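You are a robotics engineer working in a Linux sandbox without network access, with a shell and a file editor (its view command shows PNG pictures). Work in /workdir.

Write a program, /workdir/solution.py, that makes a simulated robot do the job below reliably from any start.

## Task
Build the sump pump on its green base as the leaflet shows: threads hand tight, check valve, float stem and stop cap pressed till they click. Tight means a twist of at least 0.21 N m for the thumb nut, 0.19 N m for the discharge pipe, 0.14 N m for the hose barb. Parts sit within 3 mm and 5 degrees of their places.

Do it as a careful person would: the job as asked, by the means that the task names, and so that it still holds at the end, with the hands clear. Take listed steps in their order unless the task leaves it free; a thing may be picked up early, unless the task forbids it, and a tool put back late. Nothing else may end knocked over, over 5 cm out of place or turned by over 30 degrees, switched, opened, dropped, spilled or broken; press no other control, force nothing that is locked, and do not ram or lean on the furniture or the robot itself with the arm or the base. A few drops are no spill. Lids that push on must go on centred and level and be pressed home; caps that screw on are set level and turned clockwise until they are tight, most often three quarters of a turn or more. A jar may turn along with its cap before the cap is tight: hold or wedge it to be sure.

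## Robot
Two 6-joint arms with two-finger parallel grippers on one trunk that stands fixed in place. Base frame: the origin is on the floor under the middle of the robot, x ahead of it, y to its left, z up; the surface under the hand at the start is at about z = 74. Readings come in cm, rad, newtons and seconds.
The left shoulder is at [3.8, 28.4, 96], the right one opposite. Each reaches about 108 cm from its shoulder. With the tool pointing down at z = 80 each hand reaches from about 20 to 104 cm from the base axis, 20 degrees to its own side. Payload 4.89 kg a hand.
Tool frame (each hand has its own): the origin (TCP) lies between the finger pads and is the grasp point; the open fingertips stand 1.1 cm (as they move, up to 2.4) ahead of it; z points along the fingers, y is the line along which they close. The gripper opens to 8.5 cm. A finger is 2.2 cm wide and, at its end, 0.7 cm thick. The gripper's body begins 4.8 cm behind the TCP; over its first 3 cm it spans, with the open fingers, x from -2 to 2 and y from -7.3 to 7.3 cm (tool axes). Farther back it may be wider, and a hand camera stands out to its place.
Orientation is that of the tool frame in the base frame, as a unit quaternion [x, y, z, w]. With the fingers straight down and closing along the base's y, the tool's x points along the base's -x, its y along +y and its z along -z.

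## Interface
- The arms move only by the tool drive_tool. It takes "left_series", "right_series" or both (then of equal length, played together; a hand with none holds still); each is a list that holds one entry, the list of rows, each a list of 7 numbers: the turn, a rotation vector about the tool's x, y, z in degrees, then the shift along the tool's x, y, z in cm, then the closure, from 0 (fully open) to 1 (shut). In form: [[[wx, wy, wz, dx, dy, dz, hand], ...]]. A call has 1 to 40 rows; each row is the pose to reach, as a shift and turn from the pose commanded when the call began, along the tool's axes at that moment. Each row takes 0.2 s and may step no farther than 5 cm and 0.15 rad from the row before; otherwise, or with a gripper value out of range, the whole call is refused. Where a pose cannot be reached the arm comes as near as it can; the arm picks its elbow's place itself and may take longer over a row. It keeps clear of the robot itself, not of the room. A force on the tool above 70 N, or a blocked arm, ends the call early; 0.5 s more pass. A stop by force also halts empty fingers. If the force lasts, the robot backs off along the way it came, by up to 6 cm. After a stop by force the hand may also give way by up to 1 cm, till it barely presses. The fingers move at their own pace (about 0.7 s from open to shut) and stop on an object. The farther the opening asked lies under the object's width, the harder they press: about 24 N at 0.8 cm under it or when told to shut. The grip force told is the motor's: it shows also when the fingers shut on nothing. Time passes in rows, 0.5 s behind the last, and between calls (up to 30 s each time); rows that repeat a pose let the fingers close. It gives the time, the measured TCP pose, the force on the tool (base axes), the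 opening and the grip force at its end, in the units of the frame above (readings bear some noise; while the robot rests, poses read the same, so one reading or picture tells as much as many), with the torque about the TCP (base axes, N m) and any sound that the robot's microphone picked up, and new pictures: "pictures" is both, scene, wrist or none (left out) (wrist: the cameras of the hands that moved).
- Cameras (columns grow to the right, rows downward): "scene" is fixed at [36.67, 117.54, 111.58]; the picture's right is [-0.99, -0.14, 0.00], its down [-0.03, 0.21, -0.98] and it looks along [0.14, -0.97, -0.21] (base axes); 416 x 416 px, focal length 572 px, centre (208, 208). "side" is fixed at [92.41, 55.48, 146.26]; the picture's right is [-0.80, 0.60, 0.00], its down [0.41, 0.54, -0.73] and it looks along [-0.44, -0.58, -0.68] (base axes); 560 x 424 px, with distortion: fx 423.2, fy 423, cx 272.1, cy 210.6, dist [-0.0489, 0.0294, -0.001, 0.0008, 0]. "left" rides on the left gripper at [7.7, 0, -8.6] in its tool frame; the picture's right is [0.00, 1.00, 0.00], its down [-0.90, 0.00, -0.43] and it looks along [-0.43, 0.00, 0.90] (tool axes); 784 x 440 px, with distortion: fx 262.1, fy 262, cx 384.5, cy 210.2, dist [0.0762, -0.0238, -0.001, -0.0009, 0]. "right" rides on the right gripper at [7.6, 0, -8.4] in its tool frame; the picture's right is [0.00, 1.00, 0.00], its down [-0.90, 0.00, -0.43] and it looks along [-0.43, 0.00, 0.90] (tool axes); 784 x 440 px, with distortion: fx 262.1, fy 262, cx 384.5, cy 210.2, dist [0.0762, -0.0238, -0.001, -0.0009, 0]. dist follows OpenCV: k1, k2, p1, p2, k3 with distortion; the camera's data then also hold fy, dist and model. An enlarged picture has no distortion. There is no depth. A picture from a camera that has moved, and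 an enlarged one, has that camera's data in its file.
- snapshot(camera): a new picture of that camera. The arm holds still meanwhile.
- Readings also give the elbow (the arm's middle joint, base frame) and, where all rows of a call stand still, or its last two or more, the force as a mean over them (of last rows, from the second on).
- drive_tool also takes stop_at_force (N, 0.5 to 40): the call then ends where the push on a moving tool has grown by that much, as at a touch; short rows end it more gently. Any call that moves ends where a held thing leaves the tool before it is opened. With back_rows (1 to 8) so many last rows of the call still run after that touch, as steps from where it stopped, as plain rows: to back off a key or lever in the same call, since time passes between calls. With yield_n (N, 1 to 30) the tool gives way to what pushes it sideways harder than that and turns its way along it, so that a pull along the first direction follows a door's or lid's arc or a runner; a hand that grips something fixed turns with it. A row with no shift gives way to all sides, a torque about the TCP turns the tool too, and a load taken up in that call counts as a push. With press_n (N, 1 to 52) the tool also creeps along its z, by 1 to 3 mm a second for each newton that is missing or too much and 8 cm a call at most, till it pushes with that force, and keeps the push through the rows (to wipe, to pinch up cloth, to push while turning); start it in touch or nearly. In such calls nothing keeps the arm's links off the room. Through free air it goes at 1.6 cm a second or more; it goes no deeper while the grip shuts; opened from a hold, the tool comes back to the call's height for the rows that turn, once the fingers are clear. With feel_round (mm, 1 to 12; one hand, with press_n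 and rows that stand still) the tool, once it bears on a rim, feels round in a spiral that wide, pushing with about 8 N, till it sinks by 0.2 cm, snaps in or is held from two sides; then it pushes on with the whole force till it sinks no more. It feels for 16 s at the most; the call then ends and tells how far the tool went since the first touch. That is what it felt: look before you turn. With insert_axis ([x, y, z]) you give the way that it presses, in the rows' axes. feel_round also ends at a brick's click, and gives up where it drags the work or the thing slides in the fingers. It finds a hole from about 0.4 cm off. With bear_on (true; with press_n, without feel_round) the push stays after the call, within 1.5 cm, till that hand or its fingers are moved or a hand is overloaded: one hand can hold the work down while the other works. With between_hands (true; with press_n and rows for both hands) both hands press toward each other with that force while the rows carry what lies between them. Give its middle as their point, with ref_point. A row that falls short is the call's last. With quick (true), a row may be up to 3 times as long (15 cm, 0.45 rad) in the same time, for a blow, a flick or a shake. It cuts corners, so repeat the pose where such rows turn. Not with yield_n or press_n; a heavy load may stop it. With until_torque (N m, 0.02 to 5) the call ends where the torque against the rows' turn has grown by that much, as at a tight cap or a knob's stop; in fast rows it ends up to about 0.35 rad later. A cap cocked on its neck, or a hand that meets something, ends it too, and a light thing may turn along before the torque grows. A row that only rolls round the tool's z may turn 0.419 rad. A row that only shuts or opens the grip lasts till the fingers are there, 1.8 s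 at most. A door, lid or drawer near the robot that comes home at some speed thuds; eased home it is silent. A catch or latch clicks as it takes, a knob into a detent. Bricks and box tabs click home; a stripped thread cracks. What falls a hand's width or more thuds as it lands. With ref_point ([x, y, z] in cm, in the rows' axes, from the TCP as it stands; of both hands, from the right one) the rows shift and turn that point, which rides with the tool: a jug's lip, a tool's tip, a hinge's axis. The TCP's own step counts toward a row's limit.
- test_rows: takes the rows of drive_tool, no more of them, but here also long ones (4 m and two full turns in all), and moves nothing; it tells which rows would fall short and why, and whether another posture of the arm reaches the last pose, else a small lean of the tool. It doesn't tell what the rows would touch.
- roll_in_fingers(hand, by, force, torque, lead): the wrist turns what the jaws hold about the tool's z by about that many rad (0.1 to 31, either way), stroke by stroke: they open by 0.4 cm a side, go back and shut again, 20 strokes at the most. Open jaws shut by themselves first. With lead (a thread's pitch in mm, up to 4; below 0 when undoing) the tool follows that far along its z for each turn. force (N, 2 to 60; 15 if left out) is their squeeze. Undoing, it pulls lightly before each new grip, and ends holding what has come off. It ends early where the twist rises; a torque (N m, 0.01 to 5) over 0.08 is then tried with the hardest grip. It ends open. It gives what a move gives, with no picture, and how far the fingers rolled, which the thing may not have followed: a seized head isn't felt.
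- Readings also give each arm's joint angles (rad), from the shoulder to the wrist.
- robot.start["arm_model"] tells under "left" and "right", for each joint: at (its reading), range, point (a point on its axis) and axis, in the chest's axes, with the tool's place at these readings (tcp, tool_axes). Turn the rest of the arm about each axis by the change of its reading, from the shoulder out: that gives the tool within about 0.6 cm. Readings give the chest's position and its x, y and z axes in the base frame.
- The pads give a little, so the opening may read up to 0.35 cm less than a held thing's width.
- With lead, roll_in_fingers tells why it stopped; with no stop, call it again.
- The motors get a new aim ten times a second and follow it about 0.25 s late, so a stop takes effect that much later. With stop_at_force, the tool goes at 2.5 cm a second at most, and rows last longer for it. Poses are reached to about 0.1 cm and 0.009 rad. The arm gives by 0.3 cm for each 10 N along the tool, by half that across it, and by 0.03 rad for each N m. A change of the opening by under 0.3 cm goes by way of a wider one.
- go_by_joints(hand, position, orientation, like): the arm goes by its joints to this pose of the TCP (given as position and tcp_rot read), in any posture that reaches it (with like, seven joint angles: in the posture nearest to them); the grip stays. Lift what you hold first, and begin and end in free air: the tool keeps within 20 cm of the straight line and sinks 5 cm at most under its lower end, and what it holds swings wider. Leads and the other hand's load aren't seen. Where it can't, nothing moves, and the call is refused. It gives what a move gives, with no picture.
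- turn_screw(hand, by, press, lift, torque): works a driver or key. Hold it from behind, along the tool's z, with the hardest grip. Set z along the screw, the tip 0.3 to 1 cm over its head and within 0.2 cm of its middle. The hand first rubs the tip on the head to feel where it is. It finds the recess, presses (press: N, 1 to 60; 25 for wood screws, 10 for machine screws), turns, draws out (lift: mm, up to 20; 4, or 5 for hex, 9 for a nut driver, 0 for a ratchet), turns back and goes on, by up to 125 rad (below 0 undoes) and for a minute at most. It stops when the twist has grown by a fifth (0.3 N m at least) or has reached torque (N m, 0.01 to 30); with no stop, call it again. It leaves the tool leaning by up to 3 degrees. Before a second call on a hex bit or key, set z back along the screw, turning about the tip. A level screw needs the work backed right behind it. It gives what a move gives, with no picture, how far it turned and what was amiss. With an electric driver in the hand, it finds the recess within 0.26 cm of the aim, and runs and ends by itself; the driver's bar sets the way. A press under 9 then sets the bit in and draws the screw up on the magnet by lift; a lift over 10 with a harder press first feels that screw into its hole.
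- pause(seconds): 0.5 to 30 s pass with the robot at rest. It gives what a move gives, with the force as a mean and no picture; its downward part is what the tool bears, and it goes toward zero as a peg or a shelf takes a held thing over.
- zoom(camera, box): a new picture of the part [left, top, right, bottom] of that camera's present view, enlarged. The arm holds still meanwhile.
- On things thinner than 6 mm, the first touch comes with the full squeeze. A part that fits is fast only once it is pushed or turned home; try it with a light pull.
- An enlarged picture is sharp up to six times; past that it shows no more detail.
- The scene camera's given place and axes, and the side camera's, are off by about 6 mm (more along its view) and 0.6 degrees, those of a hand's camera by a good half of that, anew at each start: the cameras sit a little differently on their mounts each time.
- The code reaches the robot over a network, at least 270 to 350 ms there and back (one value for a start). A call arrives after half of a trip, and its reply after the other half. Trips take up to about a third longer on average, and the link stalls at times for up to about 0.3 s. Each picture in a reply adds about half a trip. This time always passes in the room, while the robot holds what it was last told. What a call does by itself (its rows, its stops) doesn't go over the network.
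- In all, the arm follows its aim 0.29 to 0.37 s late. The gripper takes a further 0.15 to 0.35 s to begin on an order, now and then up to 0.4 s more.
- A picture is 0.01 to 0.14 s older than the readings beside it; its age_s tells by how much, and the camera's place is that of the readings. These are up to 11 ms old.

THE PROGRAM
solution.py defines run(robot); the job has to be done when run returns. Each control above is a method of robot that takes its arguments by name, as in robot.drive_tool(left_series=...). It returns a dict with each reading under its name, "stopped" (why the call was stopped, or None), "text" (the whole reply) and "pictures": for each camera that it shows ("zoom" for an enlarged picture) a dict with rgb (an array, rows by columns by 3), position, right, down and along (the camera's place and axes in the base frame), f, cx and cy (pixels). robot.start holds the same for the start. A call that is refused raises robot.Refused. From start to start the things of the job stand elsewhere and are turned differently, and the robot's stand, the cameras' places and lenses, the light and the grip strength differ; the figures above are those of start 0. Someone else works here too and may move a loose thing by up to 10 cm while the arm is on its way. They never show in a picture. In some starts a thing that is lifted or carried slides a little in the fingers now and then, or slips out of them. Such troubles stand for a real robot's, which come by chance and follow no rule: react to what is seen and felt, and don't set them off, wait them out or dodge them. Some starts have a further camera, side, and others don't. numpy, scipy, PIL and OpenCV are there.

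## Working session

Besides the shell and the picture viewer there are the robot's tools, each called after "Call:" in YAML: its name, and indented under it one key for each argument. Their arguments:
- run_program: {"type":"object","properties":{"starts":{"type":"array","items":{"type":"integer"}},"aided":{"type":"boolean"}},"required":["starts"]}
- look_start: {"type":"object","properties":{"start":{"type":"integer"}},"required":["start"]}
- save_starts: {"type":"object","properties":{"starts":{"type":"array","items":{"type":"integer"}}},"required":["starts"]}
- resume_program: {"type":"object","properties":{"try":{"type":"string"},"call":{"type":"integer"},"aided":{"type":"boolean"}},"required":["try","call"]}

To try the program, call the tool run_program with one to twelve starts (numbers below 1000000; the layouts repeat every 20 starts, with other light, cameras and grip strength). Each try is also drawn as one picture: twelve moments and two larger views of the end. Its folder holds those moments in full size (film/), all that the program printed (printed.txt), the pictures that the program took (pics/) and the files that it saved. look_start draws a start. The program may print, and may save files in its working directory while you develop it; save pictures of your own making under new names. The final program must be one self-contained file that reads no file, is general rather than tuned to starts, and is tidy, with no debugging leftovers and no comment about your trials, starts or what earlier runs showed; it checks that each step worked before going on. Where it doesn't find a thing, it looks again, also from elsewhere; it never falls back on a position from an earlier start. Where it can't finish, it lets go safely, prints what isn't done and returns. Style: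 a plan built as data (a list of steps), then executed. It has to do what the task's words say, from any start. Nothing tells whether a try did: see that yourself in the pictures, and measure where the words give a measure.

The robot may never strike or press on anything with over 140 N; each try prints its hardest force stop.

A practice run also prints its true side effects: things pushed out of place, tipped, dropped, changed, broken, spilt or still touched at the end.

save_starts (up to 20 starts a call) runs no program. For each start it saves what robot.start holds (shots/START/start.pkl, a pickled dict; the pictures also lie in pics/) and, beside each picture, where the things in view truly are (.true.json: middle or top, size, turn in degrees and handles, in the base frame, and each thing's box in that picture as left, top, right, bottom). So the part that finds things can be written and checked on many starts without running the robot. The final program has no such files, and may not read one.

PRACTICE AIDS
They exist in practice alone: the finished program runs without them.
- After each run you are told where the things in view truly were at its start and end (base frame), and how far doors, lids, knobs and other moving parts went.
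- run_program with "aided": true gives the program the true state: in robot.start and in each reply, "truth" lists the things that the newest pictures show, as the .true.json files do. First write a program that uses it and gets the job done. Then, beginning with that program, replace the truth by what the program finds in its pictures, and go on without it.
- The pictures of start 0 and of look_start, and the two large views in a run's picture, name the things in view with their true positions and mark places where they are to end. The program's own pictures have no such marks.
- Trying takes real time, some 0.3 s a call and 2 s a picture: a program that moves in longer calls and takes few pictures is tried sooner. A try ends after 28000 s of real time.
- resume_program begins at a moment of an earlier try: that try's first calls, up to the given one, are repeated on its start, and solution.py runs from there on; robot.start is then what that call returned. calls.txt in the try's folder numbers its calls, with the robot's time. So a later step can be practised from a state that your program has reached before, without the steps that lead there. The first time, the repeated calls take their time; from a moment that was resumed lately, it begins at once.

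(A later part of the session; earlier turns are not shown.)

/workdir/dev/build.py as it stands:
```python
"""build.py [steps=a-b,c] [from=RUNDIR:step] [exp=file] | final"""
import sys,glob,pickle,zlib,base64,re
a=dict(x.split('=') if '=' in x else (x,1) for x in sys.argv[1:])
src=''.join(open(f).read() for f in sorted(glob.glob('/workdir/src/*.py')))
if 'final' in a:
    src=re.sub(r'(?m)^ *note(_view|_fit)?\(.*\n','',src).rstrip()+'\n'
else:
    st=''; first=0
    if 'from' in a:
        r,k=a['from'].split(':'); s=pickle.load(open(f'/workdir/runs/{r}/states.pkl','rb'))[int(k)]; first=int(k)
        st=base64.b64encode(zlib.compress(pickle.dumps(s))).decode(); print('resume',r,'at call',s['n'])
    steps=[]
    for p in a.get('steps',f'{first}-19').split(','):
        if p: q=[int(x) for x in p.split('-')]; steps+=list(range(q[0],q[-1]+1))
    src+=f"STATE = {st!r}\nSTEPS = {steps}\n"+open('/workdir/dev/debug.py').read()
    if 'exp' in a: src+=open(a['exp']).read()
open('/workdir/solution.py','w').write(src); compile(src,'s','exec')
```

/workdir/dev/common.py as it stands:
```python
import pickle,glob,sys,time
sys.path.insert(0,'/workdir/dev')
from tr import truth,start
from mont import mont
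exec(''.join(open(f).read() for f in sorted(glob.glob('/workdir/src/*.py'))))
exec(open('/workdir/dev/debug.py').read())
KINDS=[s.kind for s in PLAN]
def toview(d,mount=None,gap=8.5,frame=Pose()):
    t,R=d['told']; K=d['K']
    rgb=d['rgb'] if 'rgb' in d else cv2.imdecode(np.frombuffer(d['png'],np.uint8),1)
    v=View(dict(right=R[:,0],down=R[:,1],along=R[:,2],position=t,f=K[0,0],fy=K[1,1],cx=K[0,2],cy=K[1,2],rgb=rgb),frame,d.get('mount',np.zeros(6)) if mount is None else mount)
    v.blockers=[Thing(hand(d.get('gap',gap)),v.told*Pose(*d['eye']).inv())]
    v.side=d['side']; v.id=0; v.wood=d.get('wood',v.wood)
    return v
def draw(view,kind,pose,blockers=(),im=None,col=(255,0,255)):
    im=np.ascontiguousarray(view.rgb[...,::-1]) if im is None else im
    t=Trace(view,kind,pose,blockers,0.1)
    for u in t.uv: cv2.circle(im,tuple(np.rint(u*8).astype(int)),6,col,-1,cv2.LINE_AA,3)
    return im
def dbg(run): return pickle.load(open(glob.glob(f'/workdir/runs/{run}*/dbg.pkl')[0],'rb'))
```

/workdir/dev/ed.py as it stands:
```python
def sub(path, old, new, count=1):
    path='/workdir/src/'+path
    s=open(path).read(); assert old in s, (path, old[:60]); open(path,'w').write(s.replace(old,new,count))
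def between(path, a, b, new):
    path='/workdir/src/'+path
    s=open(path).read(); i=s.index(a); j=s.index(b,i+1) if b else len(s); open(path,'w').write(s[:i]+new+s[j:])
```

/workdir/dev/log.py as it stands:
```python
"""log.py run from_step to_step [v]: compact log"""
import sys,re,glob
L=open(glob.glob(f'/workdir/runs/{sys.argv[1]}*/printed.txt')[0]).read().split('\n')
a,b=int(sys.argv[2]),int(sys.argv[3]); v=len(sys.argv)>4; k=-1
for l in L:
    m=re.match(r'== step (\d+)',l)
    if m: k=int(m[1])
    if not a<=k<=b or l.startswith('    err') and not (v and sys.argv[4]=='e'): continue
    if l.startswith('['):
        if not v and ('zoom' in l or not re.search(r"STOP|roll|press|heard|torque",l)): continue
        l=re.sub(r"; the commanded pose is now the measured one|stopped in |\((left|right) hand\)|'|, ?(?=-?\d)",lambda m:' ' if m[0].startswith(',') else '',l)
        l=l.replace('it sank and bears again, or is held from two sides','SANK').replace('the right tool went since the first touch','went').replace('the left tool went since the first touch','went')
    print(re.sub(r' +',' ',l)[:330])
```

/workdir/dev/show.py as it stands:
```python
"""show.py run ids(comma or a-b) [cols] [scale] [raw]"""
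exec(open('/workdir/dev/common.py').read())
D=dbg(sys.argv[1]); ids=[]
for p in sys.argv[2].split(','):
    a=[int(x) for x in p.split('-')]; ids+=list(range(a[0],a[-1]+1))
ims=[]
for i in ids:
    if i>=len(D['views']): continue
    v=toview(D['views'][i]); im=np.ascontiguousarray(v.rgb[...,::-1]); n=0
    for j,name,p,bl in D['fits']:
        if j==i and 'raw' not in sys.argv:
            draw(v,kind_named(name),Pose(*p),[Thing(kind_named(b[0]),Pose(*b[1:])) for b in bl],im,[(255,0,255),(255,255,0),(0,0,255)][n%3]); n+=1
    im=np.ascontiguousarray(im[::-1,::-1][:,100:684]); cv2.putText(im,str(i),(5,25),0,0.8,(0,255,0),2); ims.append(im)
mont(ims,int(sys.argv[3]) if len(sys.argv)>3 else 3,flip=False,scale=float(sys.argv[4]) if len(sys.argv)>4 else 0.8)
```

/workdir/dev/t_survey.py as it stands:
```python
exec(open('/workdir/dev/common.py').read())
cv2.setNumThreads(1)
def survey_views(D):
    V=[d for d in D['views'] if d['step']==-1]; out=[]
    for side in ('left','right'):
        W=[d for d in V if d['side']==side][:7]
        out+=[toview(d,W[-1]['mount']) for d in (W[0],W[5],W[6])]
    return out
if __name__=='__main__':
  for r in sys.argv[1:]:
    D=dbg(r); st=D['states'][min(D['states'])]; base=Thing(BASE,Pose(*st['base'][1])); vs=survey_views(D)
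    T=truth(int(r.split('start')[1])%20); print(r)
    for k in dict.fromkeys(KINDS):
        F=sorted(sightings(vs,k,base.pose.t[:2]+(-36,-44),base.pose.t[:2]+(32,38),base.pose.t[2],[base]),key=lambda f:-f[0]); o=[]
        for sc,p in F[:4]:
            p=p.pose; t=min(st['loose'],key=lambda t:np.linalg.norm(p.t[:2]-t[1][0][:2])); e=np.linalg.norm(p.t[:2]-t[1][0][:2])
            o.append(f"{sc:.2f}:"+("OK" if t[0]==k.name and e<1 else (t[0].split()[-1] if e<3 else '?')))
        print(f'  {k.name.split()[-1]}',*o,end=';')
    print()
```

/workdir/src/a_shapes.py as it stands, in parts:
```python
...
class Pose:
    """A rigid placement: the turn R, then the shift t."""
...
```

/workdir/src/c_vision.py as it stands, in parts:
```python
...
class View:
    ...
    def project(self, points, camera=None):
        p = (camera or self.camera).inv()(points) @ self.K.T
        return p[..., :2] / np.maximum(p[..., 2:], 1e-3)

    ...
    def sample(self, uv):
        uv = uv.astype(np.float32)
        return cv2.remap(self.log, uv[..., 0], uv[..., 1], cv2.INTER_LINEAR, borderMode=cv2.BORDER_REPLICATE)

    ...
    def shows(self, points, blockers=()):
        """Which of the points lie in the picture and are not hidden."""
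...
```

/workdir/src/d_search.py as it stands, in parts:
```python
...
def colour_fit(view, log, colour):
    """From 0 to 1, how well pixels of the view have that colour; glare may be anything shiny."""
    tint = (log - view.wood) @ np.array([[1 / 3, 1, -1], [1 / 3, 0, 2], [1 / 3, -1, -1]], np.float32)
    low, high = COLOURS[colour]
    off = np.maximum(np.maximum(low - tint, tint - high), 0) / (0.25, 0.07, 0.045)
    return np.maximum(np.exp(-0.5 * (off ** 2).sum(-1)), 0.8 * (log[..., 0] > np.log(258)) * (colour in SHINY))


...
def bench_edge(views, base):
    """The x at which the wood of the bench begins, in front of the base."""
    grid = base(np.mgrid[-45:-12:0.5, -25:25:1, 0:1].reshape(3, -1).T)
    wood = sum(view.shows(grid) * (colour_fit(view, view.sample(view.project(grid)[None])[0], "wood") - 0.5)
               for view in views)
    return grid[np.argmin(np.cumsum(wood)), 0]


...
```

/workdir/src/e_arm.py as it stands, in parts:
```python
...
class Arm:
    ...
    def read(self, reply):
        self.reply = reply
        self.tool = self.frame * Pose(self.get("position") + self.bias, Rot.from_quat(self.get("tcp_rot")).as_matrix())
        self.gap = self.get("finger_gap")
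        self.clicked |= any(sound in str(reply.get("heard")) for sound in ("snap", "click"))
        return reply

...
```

```bash
cd /workdir; cat > /tmp/t.py <<'E'
exec(open('/workdir/dev/t_survey.py').read().split("if __name")[0])
for r in ('018_start0','018_start21','019_start22','019_start28','021_start25','021_start27','021_start40'):
    D=dbg(r); st=D['states'][min(D['states'])]; base=Pose(*st['base'][1]); vs=survey_views(D)
    grid = base(np.mgrid[-36:-12:1, -25:25:1, 0:1].reshape(3, -1).T)
    w=sum(v.shows(grid)*colour_fit(v, v.sample(v.project(grid)[None])[0], "wood") for v in vs).reshape(24,-1).sum(1); n=sum(v.shows(grid)*1 for v in vs).reshape(24,-1).sum(1)
    print(r,w/np.maximum(n,1), vs[0].wood, vs[3].wood)
E
python3 /tmp/t.py; python3 dev/show.py 018_start21 0,5,6,7,12,13 3 0.7 raw
```

```text
018_start0 [0.11 0.09 0.09 0.11 0.12 0.13 0.22 0.28 0.35 1.   0.96 0.88 0.65 0.46 0.47 0.4  0.29 0.35 0.51 0.63 0.63 0.69 0.68 0.81] [5.21 5.01 4.67] [4.79 4.67 4.34]
018_start21 [0.24 0.24 0.23 0.23 0.2  0.21 0.25 0.23 0.26 0.81 0.71 0.58 0.51 0.42 0.31 0.29 0.36 0.48 0.61 0.8  0.96 0.96 0.89 0.87] [4.99 4.82 4.51] [4.55 4.45 4.15]
019_start22 [0.09 0.1  0.08 0.08 0.1  0.09 0.11 0.12 0.12 0.77 0.75 0.73 0.63 0.58 0.6  0.7  0.74 0.75 0.79 0.8  0.67 0.62 0.59 0.53] [4.9  4.77 4.49] [4.7  4.52 4.15]
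019_start28 [0.14 0.11 0.09 0.12 0.12 0.1  0.1  0.1  0.11 0.8  0.76 0.73 0.79 0.77 0.41 0.35 0.39 0.43 0.46 0.65 0.91 0.94 0.88 0.81] [4.8  4.66 4.41] [4.56 4.45 4.19]
021_start25 [0.09 0.1  0.08 0.08 0.08 0.1  0.09 0.09 0.09 0.89 0.82 0.77 0.72 0.59 0.52 0.43 0.38 0.37 0.45 0.57 0.79 0.88 0.96 1.  ] [5.03 4.84 4.54] [4.77 4.65 4.35]
021_start27 [0.11 0.1  0.1  0.09 0.09 0.09 0.09 0.09 0.13 0.75 0.74 0.74 0.76 0.4  0.43 0.55 0.65 0.56 0.62 0.89 0.81 0.73 0.76 0.91] [5.05 4.84 4.48] [4.89 4.7  4.32]
021_start40 [0.1  0.09 0.08 0.12 0.11 0.14 0.2  0.24 0.34 0.99 0.95 0.86 0.64 0.45 0.47 0.38 0.28 0.35 0.51 0.62 0.62 0.68 0.7  0.8 ] [5.02 4.84 4.52] [4.55 4.46 4.17]
```

View /tmp/a.png

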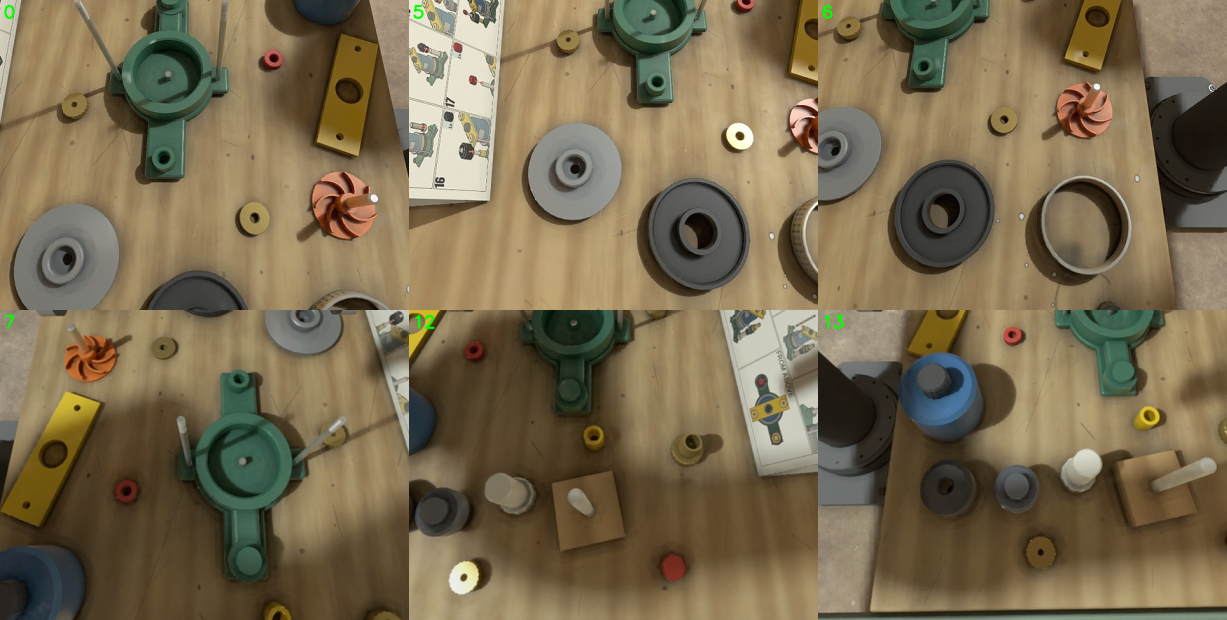

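```bash
cd /workdir; python3 - <<'E'
exec(open('dev/ed.py').read())
between('d_search.py','def bench_edge','def leaflet_in','''def bench_edge(views, base):
    """The x at which the wood of the bench begins, in front of the base."""
    grid = base(np.mgrid[-40:-15:0.5, -25:25:1, 0:1].reshape(3, -1).T).reshape(50, 50, 3)
    steps = np.zeros(48)
    for view in views:
        wood = colour_fit(view, view.sample(view.project(grid)), "wood")
        shown = view.shows(grid.reshape(-1, 3)).reshape(wood.shape)
        steps += ((wood[2:] - wood[:-2]) * shown[2:] * shown[:-2]).sum(1)
    return grid[np.argmax(steps) + 1, 25, 0]


''')
E
cat > /tmp/t.py <<'E'
exec(open('/workdir/dev/t_survey.py').read().split("if __name")[0])
for r in ('018_start0','018_start21','019_start22','019_start28','021_start25','021_start27'):
    D=dbg(r); st=D['states'][min(D['states'])]; base=Pose(*st['base'][1]); vs=survey_views(D)
    print(bench_edge(vs,base)-base.t[0])
E
python3 /tmp/t.py
cat > /tmp/exp2.py <<'E'
def before(job, robot):
    site = job.site
    site.loose = [p for p in site.loose if p.pose.tilt < 0.1]
    real = job.fit
    def fit(step):
        parts = [p for p in site.loose if p.kind is step.kind]
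        bad = [p for p in parts if p.pose.tilt > 0.1]
        if not bad: return True
        keep = [p for p in parts if p is not bad[0]]
        site.loose = [p for p in site.loose if p not in keep]; site.fixtures += keep
        try: return real(step)
        finally: site.loose += keep; site.fixtures = [f for f in site.fixtures if f not in keep]
    job.fit = fit
E
python3 dev/build.py from=021_start27:99 steps=6,0,9,13,14,17,18 exp=/tmp/exp2.py; tail -3 runs/021_start27/calls.txt
```

```text
-27.49942876627928
-27.499963688763756
-27.499951486838235
-27.49998774662678
-27.499913273591485
-27.499887116793367
resume 021_start27 at call 258
256 749.2 s zoom
257 752.1 s drive_tool
258 752.5 s zoom
```

Call:
resume_program:
  try: "021_start27"
  call: 258
  aided: true

```text
start 27: the program ran to its end; ended at 2397 s after 542 calls; force stops 0; side effects: none; picture: runs/022_start27/film.png
truly, at the start (base frame, cm): thrust bush middle [56.4, 25.7, 74.4], turned -110.0 degrees; impeller middle [46.5, 24.7, 78.2], turned -109.0 degrees; inlet plate middle [56.3, 37.5, 75.3], turned -86.0 degrees; intake screen middle [42.7, 36.9, 75.4], turned -91.0 degrees; seal plate middle [72.2, 39.9, 75.4], turned -156.0 degrees; shaft seal middle [48.6, 6.2, 74.6], turned -49.0 degrees; pump motor middle [37.9, -5.0, 79.0], turned -121.0 degrees; pump yoke middle [42.0, 10.5, 74.5], turned 0.0 degrees; float spacer middle [63.1, -18.2, 75.5], turned -164.0 degrees; float middle [41.9, -16.8, 76.5], turned 26.0 degrees; thumb nut middle [76.6, 18.2, 74.7], turned -110.0 degrees; thumb nut middle [47.5, -1.1, 74.7], turned 65.0 degrees; discharge pipe middle [56.8, -11.6, 78.2], turned 83.0 degrees; check valve middle [76.4, -2.5, 77.0], turned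 75.0 degrees; hose barb middle [63.3, -8.6, 76.5], turned -32.0 degrees; float stem middle [75.1, -15.6, 82.3], turned -63.0 degrees
truly, at the end (base frame, cm): thrust bush middle [54.6, -3.5, 74.4], turned 104.0 degrees; impeller middle [46.5, 26.2, 78.2], turned -109.0 degrees; inlet plate middle [56.3, 37.5, 75.3], turned -86.0 degrees; intake screen middle [42.7, 36.9, 75.4], turned -91.0 degrees; seal plate middle [72.2, 39.9, 75.4], turned -156.0 degrees; shaft seal middle [40.1, -18.8, 75.2], turned -119.0 degrees; pump motor middle [68.1, 24.5, 79.0], turned -110.0 degrees; pump yoke middle [42.0, 10.5, 74.5], turned 0.0 degrees; float spacer middle [52.5, -17.7, 75.1], turned 120.0 degrees; float middle [40.1, -5.3, 76.7], turned 29.0 degrees; thumb nut middle [54.4, 20.6, 75.4], turned 76.0 degrees; thumb nut middle [47.5, -1.1, 74.7], turned 65.0 degrees; discharge pipe middle [56.8, -11.8, 78.2], turned 83.0 degrees; check valve middle [48.0, -9.8, 76.3], turned -180.0 degrees; hose barb middle [74.5, 5.8, 75.5], turned -20.0 degrees; float stem middle [75.1, -15.6, 82.3], turned -63.0 degrees
m 2.5 2.5
[784] t=2368.8 drive l 19  p=[75.18, 16.1, 96.44] F=[0.9, -0.9, 0.4] M=[-0.02, 0.01, 0.02] gap=4.37/0.1   (10.7s)
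    err [ 0.07 -0.25 -0.12] [ 0.62  0.2  -0.05]
[785] zoom v216 (1.9s)
    look thumb nut 0.66 0.69 [-0.   -0.02  0.  ]
[786] t=2371.9 drive l 7  p=[75.16, 16.39, 81.73] F=[-0.1, -0.5, 0.5] M=[0.0, -0.01, -0.01] gap=4.34/0.1   (3.7s)
    err [0.03 0.09 0.01] [0.62 0.2  0.12]
[787] zoom v217 (1.5s)
    look thumb nut 0.83 0.85 [0.01 0.02 0.  ]
[788] t=2375.8 drive l 11 {'stop_at_force': 5} p=[75.13, 16.27, 77.4] F=[-1.5, -0.9, -0.2] M=[0.0, 0.01, 0.01] gap=4.34/0.0   (4.5s)
    err [ 0.01 -0.03 -0.02] [0.65 0.19 0.26]
[789] t=2377.2 drive l 2 {'stop_at_force': 5} p=[75.11, 16.31, 77.08] F=[-0.3, 0.6, 0.1] M=[0.02, 0.01, -0.05] gap=4.34/0.1   (1.8s)
    err [-0.01  0.01 -0.09] [0.65 0.19 0.26]
[790] t=2379.0 drive l 2  p=[75.11, 16.31, 77.09] F=[-0.12, 0.05, 0.25] M=[0.02, -0.04, 0.01] gap=2.91/31.0   (2.6s)
    err [-0.01  0.01 -0.08] [0.53 0.21 0.26]
[791] zoom v218 (1.6s)
    look thumb nut 0.78 0.84 [0.06 0.03 0.  ]
    held [-0.05  0.02 -0.06]
[792] t=2385.8 drive l 24  p=[55.25, 20.35, 80.94] F=[-0.8, -0.3, -0.8] M=[-0.02, 0.01, 0.04] gap=2.91/31.6   (12.8s)
    err [ 0.12  0.11 -0.13] [0.48 0.2  0.02]
[793] zoom v219 (1.7s)
    in hand [1.05 0.89] moved [ 0.01 -0.01 -0.01  0.15]
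[794] t=2387.8 drive l 2  p=[55.25, 20.35, 80.93] F=[-0.2, -0.06, -0.32] M=[0.0, -0.03, -0.01] gap=2.91/30.7   (2.8s)
    err [ 0.08  0.12 -0.18] [0.48 0.2  0.02]
[795] t=2390.9 drive l 10 {'stop_at_force': 4} p=[55.19, 20.29, 77.08] F=[0.0, 0.6, 0.9] M=[0.01, 0.01, 0.02] gap=2.91/30.5 STOP stopped in row 10 (left hand): force; ROW'  (6.0s)
    err [0.02 0.06 0.27] [0.48 0.2  0.02]
[796] t=2392.7 drive l 2  p=[55.19, 20.29, 77.08] F=[-0.03, 0.15, -0.13] M=[-0.01, 0.02, 0.01] gap=3.77/0.0   (2.6s)
    err [0. 0. 0.] [0.48 0.2  0.  ]
[797] t=2394.5 drive l 4  p=[55.32, 20.29, 78.52] F=[-0.9, 0.4, -0.3] M=[0.04, 0.04, 0.0] gap=3.77/0.0   (2.0s)
    err [ 0.13  0.   -0.06] [0.48 0.2  0.  ]
[798] t=2396.1 drive l 3  p=[55.25, 20.29, 81.65] F=[0.6, 0.7, -0.8] M=[0.01, 0.0, -0.01] gap=3.77/0.1   (1.7s)
    err [ 0.06  0.   -0.07] [0.48 0.2  0.  ]
FAILED Traceback (most recent call last):
  File "solution.py", line 1841, in run
    if not job.perform(PLAN[k]) and PLAN[k].entry: raise Trouble('step failed')
                                                   ^^^^^^^^^^^^^^^^^^^^^^^^^^^^
<run_path>.Trouble: step failed

[799] zoom v220 (1.7s)
[800] zoom v221 (1.5s)
```

```bash
cd /workdir; python3 dev/log.py 022_start27 0 99 | grep -v " stray " | cut -c1-190 | grep -v "^ look" | head -150
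```

```text
== step 6 pump motor after call 258, real 720
 spots [(0.61, [39.0, 21.0, 75.0]), (0.26, [44.0, 17.0, 74.0]), (0.2, [85.0, 25.0, 79.0]), (0.1, [88.0, 27.0, 85.0])]
 examined thrust bush [39.11 21.22 74.74] 0.46 [39.41 21.38 0.3 ] 7.97
 spots [(0.81, [47.0, 26.0, 78.0]), (0.59, [46.0, 26.0, 75.0])]
 examined impeller [46.5 26.06 78.18] 0.79 [46.52 26.04 4.27] 0.0
 spots [(0.7, [48.0, 15.0, 75.0]), (0.27, [48.0, 15.0, 75.0]), (0.25, [48.0, 27.0, 75.0])]
 examined shaft seal [48.19 14.91 74.87] 0.42 [48.02 15.03 0.95] 0.0
 examined shaft seal [47.87 26.97 75.28] 0.35 [48.06 15.12 0.78] 12.21
 spots [(0.71, [48.0, 15.0, 75.0]), (0.36, [48.0, 27.0, 75.0]), (0.25, [48.0, 15.0, 75.0])]
 spots [(0.26, [48.0, 27.0, 75.0]), (0.2, [49.0, 26.0, 75.0]), (0.1, [48.0, 16.0, 75.0]), (0.09, [64.0, 19.0, 75.0])]
 spots [(0.33, [49.0, 16.0, 75.0]), (0.32, [48.0, 27.0, 75.0]), (0.3, [46.0, 24.0, 75.0]), (0.24, [86.0, 17.0, 81.0])]
 spots [(0.64, [48.0, 15.0, 75.0]), (0.59, [40.0, -20.0, 75.0]), (0.35, [48.0, 15.0, 75.0]), (0.18, [41.0, -18.0, 75.0])]
 examined shaft seal [ 39.96 -19.89 74.76] 0.62 [ 40.13 -18.88 1.17] 87.15
 spots []
 spots []
 spots [(0.23, [68.0, 23.0, 75.0])]
 examined pump motor [68.48 22.81 74.69] 0.77 [68.04 24.47 5.01] 0.0
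 spots [(0.4, [49.0, 16.0, 75.0]), (0.27, [46.0, 24.0, 75.0]), (0.26, [48.0, 27.0, 75.0]), (0.2, [48.0, 15.0, 75.0])]
 examined shaft seal [48.82 15.57 74.78] 0.44 [48.05 15.02 0.95] 0.0
 spots [(0.66, [75.0, 4.0, 75.0]), (0.63, [50.0, 8.0, 75.0]), (0.57, [39.0, 22.0, 75.0]), (0.5, [77.0, 7.0, 75.0])]
 examined thrust bush [74.57 4.15 74.76] 0.39 [74.52 6.84 2.46] 83.42
 examined thrust bush [50.48 8.16 74.89] 0.66 [50.27 8.33 1.59] 89.7
 spots [(0.65, [75.0, 4.0, 75.0]), (0.62, [39.0, 22.0, 75.0]), (0.53, [39.0, 21.0, 75.0]), (0.35, [42.0, 5.0, 75.0])]
 examined thumb nut [74.61 4.45 74.8 ] 0.42 [74.6 7.01 2.37] 41.39
 examined thumb nut [39.19 21.91 74.88] 0.65 [39.46 21.43 0.72] 180.0
 spots [(0.7, [48.0, 15.0, 75.0]), (0.7, [48.0, 15.0, 75.0]), (0.31, [48.0, 27.0, 75.0]), (0.29, [48.0, 15.0, 75.0])]
 examined shaft seal [48.07 15.02 74.86] 0.43 [48.04 15.04 0.89] 0.0
 examined shaft seal [47.81 27.06 75.27] 0.38 [48.09 14.98 0.62] 7.95
 spots [(0.72, [48.0, 15.0, 75.0]), (0.32, [48.0, 27.0, 75.0]), (0.26, [48.0, 15.0, 75.0])]
 spots [(0.28, [48.0, 16.0, 75.0]), (0.24, [48.0, 27.0, 75.0]), (0.17, [49.0, 26.0, 75.0]), (0.09, [64.0, 19.0, 75.0])]
 spots [(0.61, [48.0, 15.0, 75.0]), (0.56, [40.0, -20.0, 75.0]), (0.31, [48.0, 15.0, 75.0]), (0.18, [41.0, -18.0, 75.0])]
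 examined shaft seal [ 40.1 -19.53 74.77] 0.58 [ 40.15 -18.91 1.13] 86.38
 spots [(0.54, [48.0, -9.0, 75.0]), (0.53, [40.0, -4.0, 75.0]), (0.38, [56.0, -13.0, 77.0]), (0.31, [40.0, -6.0, 77.0])]
 examined check valve [48.49 -9.19 74.85] 0.33 [39.41 -5.66 4.91] 121.97
 examined check valve [39.53 -4.13 74.81] 0.29 [39.78 -5.13 3.36] 154.5
 examined check valve [ 55.96 -12.9 76.93] 0.62 [48.17 -9.98 2.31] 90.03
 spots [(0.68, [40.0, -19.0, 75.0]), (0.18, [40.0, -19.0, 75.0]), (0.11, [84.0, 0.0, 78.0])]
 examined shaft seal [ 40.12 -19.17 74.86] 0.56 [ 40.44 -19.1 1.14] 81.61
 spots [(0.35, [75.0, 6.0, 75.0]), (0.19, [48.0, -3.0, 76.0]), (0.13, [53.0, -18.0, 76.0])]
 examined hose barb [75.05 5.97 74.65] 0.7 [74.55 5.76 1.53] 102.69
 spots [(0.55, [92.0, 16.0, 93.0]), (0.43, [48.0, 14.0, 75.0]), (0.3, [48.0, 15.0, 75.0]), (0.24, [91.0, 19.0, 90.0])]
 examined shaft seal [91.98 15.56 92.75] 0.23 [93.74 15.88 17.7 ] 67.29
 examined shaft seal [47.53 14.45 74.79] 0.41 [48.01 14.93 0.87] 0.0
 spots [(0.7, [48.0, 15.0, 75.0]), (0.29, [48.0, 15.0, 75.0]), (0.15, [86.0, 16.0, 81.0]), (0.09, [84.0, 1.0, 78.0])]
 spots [(0.36, [49.0, 15.0, 75.0]), (0.33, [48.0, 27.0, 75.0]), (0.31, [46.0, 24.0, 75.0]), (0.26, [86.0, 17.0, 81.0])]
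 examined shaft seal [47.84 27.09 75.2 ] 0.34 [48.11 15.08 0.75] 10.7
 spots [(0.67, [40.0, -19.0, 75.0])]
 examined shaft seal [ 39.95 -19.01 74.78] 0.59 [ 40.39 -19.05 1.16] 84.49
 spots [(0.66, [53.0, -18.0, 75.0]), (0.32, [44.0, 2.0, 75.0]), (0.29, [53.0, -18.0, 75.0]), (0.28, [43.0, 2.0, 75.0])]
 examined float spacer [ 52.91 -18.02 74.91] 0.6 [ 52.7 -17.87 1.1 ] 89.6
 spots [(0.7, [40.0, -19.0, 75.0]), (0.25, [40.0, -19.0, 75.0]), (0.08, [84.0, 0.0, 78.0])]
 examined shaft seal [ 40.19 -19.07 74.88] 0.52 [ 40.32 -19.03 1.16] 87.59
 spots [(0.62, [40.0, -4.0, 75.0]), (0.27, [40.0, -5.0, 76.0]), (0.24, [31.0, -17.0, 76.0]), (0.23, [48.0, -11.0, 76.0])]
 examined float [39.88 -4.47 74.85] 0.77 [40.28 -5.52 2.67] 89.87
 spots [(0.69, [48.0, 15.0, 75.0]), (0.35, [48.0, 15.0, 75.0])]
 examined shaft seal [48.05 15.07 74.81] 0.37 [48.02 15.01 1.03] 47.53
 spots [(0.7, [48.0, 15.0, 75.0]), (0.37, [48.0, 15.0, 75.0])]
 spots [(0.64, [40.0, -19.0, 75.0]), (0.28, [40.0, -19.0, 75.0])]
 examined shaft seal [ 40.3 -19. 74.92] 0.64 [ 40.35 -19.04 1.1 ] 89.59
 spots []
 spots []
 spots [(0.65, [48.0, 15.0, 75.0]), (0.59, [48.0, 15.0, 75.0])]
 examined stop cap [47.99 14.94 74.83] 0.69 [47.99 14.91 0.7 ] 180.0
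== step 0 thrust bush after call 518, real 1876
 choose right 33.81 aside (-8.0, -14.0, 0.0) 0 take 121.0 leave 135.0 slants 0.57 1.0 slack 28.9 29.6 room 0.58 1.21
 held [-0.16 0.01 0.01]
 in hand [1.03 0.99] moved [ 0.1 -0. -0.15 0.44]
[531] t=1652.4 drive r 11 {stop_at_force: 4} p=[53.63 -2.59 76.21] F=[-0.6 -0.1 1.0] M=[-0.01 0.03 0.03] gap=3.2/32.0 STOP row 11 : force; ROW (3.9s)
== step 9 thumb nut after call 534, real 1957
 choose right 39.37 aside (8.0, -16.0, 0.0) 1.6 take 132.0 leave 0.0 slants 0.94 0.63 slack 10.3 30.5 room 1.84 1.75
Trouble with the thumb nut: the right arm does not get where it should
 choose right 39.4 aside (-12.0, -4.0, 0.0) -1.6 take -46.0 leave -90.0 slants 0.74 0.83 slack 13.5 39.4 room 1.87 1.87
Trouble with the thumb nut: the thumb nut was not where it had been
 spots [(0.62, [39.0, 21.0, 75.0]), (0.57, [39.0, 21.0, 75.0]), (0.07, [48.0, 0.0, 75.0])]
 examined thumb nut [39.36 21.45 74.91] 0.67 [39.45 21.42 0.73] 180.0
 choose left 39.47 aside (-12.0, -2.0, 0.0) 1.6 take -63.0 leave -30.0 slants 0.94 0.63 slack 31.6 51.6 room 1.32 1.78
 held [-0.04 0.03 0.03]
 in hand [1.05 0.93] moved [-0.05 -0.01 0.07 -0.35]
[568] t=1768.6 drive l 11 {stop_at_force: 4} p=[49.0 9.33 76.86] F=[0.9 -1.0 0.6] M=[-0.04 0.0 0.02] gap=2.87/31.1 STOP row 11 : force; ROW (5.3s)
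 spots [(0.64, [51.0, 8.0, 75.0]), (0.41, [83.0, -2.0, 77.0])]
 examined thumb nut [50.71 8.24 74.91] 0.78 [50.51 8.48 1.42] 90.13
 choose left 26.42 aside (-8.0, 10.0, 0.0) 1.6 take -29.0 leave -15.0 slants 0.03 0.03 slack 37.2 40.0 room 1.45 2.5
 held [0.01 0.02 0.03]
 in hand [1.04 0.91] moved [-0.05 0. 0.07 -0.44]
[591] t=1829.3 drive l 10 {stop_at_force: 4} p=[55.25 20.15 77.21] F=[0.0 -0.6 0.9] M=[-0.03 0.03 -0.01] gap=2.9/31.7 STOP row 10 : force; ROW (6.1s)
 spots [(0.61, [55.0, 20.0, 75.0]), (0.32, [75.0, 8.0, 75.0]), (0.31, [42.0, 16.0, 75.0]), (0.28, [42.0, 5.0, 75.0])]
 examined thumb nut [54.7 20.27 74.92] 0.73 [54.53 20.29 1.46] 90.07
 spots [(0.31, [48.0, 15.0, 75.0]), (0.27, [48.0, 15.0, 75.0]), (0.24, [48.0, 27.0, 75.0]), (0.19, [46.0, 24.0, 75.0])]
 examined stop cap [48.02 15.01 74.74] 0.84 [48.03 15.01 0.78] 180.0
 choose left 25.31 aside (12.0, 6.0, 0.0) 1.6 take -14.0 leave -15.0 slants 0.03 0.03 slack 39.9 19.6 room 2.5 2.5
 held [ 0.02 0.02 -0.01]
 in hand [1. 0.9] moved [-0.05 0. 0.09 -0.64]
[623] t=1918.8 drive l 31 {stop_at_force: 4} p=[75.31 16.22 77.14] F=[-0.4 -0.3 0.9] M=[0.03 0.01 0.01] gap=2.88/31.9 STOP row 31 : force; ROW (14.8s)
 spots [(0.62, [75.0, 16.0, 75.0]), (0.37, [48.0, 15.0, 75.0]), (0.32, [88.0, 27.0, 85.0]), (0.2, [85.0, 10.0, 80.0])]
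 examined thumb nut [74.68 16.27 74.91] 0.79 [74.54 16.32 1.46] 90.74
 spots [(0.34, [49.0, 15.0, 75.0]), (0.33, [48.0, 27.0, 75.0]), (0.26, [46.0, 24.0, 75.0]), (0.26, [49.0, 15.0, 75.0])]
 examined stop cap [48.83 15.31 74.82] 0.83 [48.04 15.02 0.73] 180.0
 choose left 25.25 aside (-8.0, 10.0, 0.0) 1.6 take -14.0 leave -15.0 slants 0.02 0.03 slack 19.2 40.0 room 2.5 2.5
 held [-0.08 -0.01 -0.04]
 in hand [1. 0.89] moved [-0.07 0. 0.1 0.49]
[655] t=2002.7 drive l 10 {stop_at_force: 4} p=[55.16 20.18 77.14] F=[0.7 0.3 0.4] M=[-0.03 -0.02 0.0] gap=2.9/32.3 STOP row 10 : force; ROW (6.4s)
 spots [(0.61, [55.0, 20.0, 75.0]), (0.32, [42.0, 5.0, 75.0]), (0.32, [42.0, 17.0, 75.0]), (0.22, [85.0, 10.0, 80.0])]
 examined thumb nut [54.8 20.36 74.92] 0.77 [54.52 20.27 1.45] 89.83
 spots [(0.32, [48.0, 15.0, 75.0]), (0.31, [48.0, 15.0, 75.0]), (0.26, [48.0, 27.0, 75.0]), (0.21, [46.0, 24.0, 75.0])]
 examined stop cap [48.41 15.31 74.89] 0.82 [48.04 15.02 0.79] 180.0
 choose left 25.34 aside (12.0, 6.0, 0.0) 1.6 take -15.0 leave -15.0 slants 0.03 0.03 slack 40.0 19.6 room 2.5 2.5
 held [ 0.03 0.01 -0.03]
 in hand [1. 0.88] moved [-0.06 0.01 0.1 -0.35]
[687] t=2093.1 drive l 31 {stop_at_force: 4} p=[75.26 16.35 77.14] F=[0.4 0.3 0.8] M=[0.01 -0.01 0.05] gap=2.91/32.2 STOP row 31 : force; ROW (14.0s)
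 spots [(0.63, [75.0, 16.0, 75.0]), (0.32, [88.0, 27.0, 85.0]), (0.2, [85.0, 10.0, 80.0]), (0.19, [88.0, 13.0, 85.0])]
 examined thumb nut [74.76 16.45 74.91] 0.74 [74.52 16.46 1.46] 90.23
 spots [(0.37, [48.0, 27.0, 75.0]), (0.33, [49.0, 15.0, 75.0]), (0.29, [46.0, 24.0, 75.0]), (0.21, [86.0, 16.0, 81.0])]
 examined stop cap [48.05 27.44 75.16] 0.24 [44.66 24.82 0.32] 173.59
 examined stop cap [48.96 15.1 74.82] 0.83 [48.03 15.03 0.74] 180.0
 choose left 25.3 aside (-8.0, 10.0, 0.0) 1.6 take -14.0 leave -15.0 slants 0.03 0.03 slack 19.5 40.0 room 2.5 2.5
 held [-0.06 0.04 -0.08]
 in hand [1. 0.89] moved [-0.04 0. 0.05 0.73]
[725] t=2196.0 drive l 10 {stop_at_force: 4} p=[55.16 20.27 77.08] F=[-0.2 0.0 0.2] M=[0.0 -0.02 -0.03] gap=2.93/32.3 STOP row 10 : force; ROW (7.6s)
 spots [(0.61, [55.0, 20.0, 75.0]), (0.37, [75.0, 8.0, 75.0]), (0.32, [42.0, 16.0, 75.0]), (0.28, [42.0, 5.0, 75.0])]
 examined thumb nut [54.74 20.35 74.92] 0.75 [54.5 20.39 1.43] 90.3
 spots [(0.34, [49.0, 15.0, 75.0]), (0.32, [48.0, 27.0, 75.0]), (0.32, [48.0, 15.0, 75.0]), (0.2, [84.0, 20.0, 79.0])]
 examined stop cap [48.58 15.24 74.9 ] 0.79 [48.04 15.01 0.75] 180.0
 choose left 25.29 aside (12.0, 6.0, 0.0) 1.6 take -14.0 leave -15.0 slants 0.02 0.03 slack 39.9 19.6 room 2.5 2.5
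 held [-0.08 0.03 -0.03]
 in hand [1. 0.9] moved [-0.07 0. 0.11 -0.36]
[757] t=2286.6 drive l 31 {stop_at_force: 4} p=[75.09 16.25 77.13] F=[-0.4 0.2 1.2] M=[0.0 0.05 -0.01] gap=2.87/30.6 STOP row 31 : force; ROW (14.2s)
 spots [(0.62, [75.0, 16.0, 75.0]), (0.32, [88.0, 27.0, 85.0]), (0.2, [85.0, 10.0, 80.0]), (0.19, [85.0, 24.0, 79.0])]
 examined thumb nut [74.63 16.43 74.91] 0.69 [74.48 16.38 1.44] 88.74
 spots [(0.4, [48.0, 27.0, 75.0]), (0.32, [49.0, 15.0, 75.0]), (0.28, [46.0, 24.0, 75.0]), (0.22, [86.0, 16.0, 81.0])]
 examined stop cap [48. 27.46 75.16] 0.26 [46.7 26.38 0.8 ] 100.01
 examined stop cap [48.88 15.1 74.82] 0.81 [48.03 15.01 0.77] 180.0
 choose left 25.44 aside (-8.0, 10.0, 0.0) 1.6 take -14.0 leave -15.0 slants 0.05 0.03 slack 20.2 40.0 room 2.5 2.5
 held [-0.05 0.02 -0.06]
 in hand [1.05 0.89] moved [ 0.01 -0.01 -0.01 0.15]
[795] t=2390.9 drive l 10 {stop_at_force: 4} p=[55.19 20.29 77.08] F=[0.0 0.6 0.9] M=[0.01 0.01 0.02] gap=2.91/30.5 STOP row 10 : force; ROW (6.0s)
FAILED Traceback (most recent call last):
 File "solution.py", line 1841, in run
 if not job.perform(PLAN[k]) and PLAN[k].entry: raise Trouble('step failed')
 ^^^^^^^^^^^^^^^^^^^^^^^^^^^^
<run_path>.Trouble: step failed
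```

```bash
cd /workdir; ls; wc -l src/*.py; ls runs 2>/dev/null | tail -20; cat dev/build.py
```

```text
dev
pics
runs
shots
solution.py
src
start0
  193 src/a_shapes.py
  145 src/b_kit.py
  179 src/c_vision.py
  263 src/d_search.py
  242 src/e_arm.py
  214 src/f_site.py
  537 src/g_job.py
 1773 total
014_start0
015_start0
015_start21
016_start0
017_start0
018_start0
018_start21
019_start22
019_start25
019_start28
020_start28
020_start30
020_start31
020_start32
020_start33
020_start34
021_start25
021_start27
021_start40
022_start27
"""build.py [steps=a-b,c] [from=RUNDIR:step] [exp=file] | final"""
import sys,glob,pickle,zlib,base64,re
a=dict(x.split('=') if '=' in x else (x,1) for x in sys.argv[1:])
src=''.join(open(f).read() for f in sorted(glob.glob('/workdir/src/*.py')))
if 'final' in a:
    src=re.sub(r'(?m)^ *note(_view|_fit)?\(.*\n','',src).rstrip()+'\n'
else:
    st=''; first=0
    if 'from' in a:
        r,k=a['from'].split(':'); s=pickle.load(open(f'/workdir/runs/{r}/states.pkl','rb'))[int(k)]; first=int(k)
        st=base64.b64encode(zlib.compress(pickle.dumps(s))).decode(); print('resume',r,'at call',s['n'])
    steps=[]
    for p in a.get('steps',f'{first}-19').split(','):
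        if p: q=[int(x) for x in p.split('-')]; steps+=list(range(q[0],q[-1]+1))
    src+=f"STATE = {st!r}\nSTEPS = {steps}\n"+open('/workdir/dev/debug.py').read()
    if 'exp' in a: src+=open(a['exp']).read()
open('/workdir/solution.py','w').write(src); compile(src,'s','exec')
```

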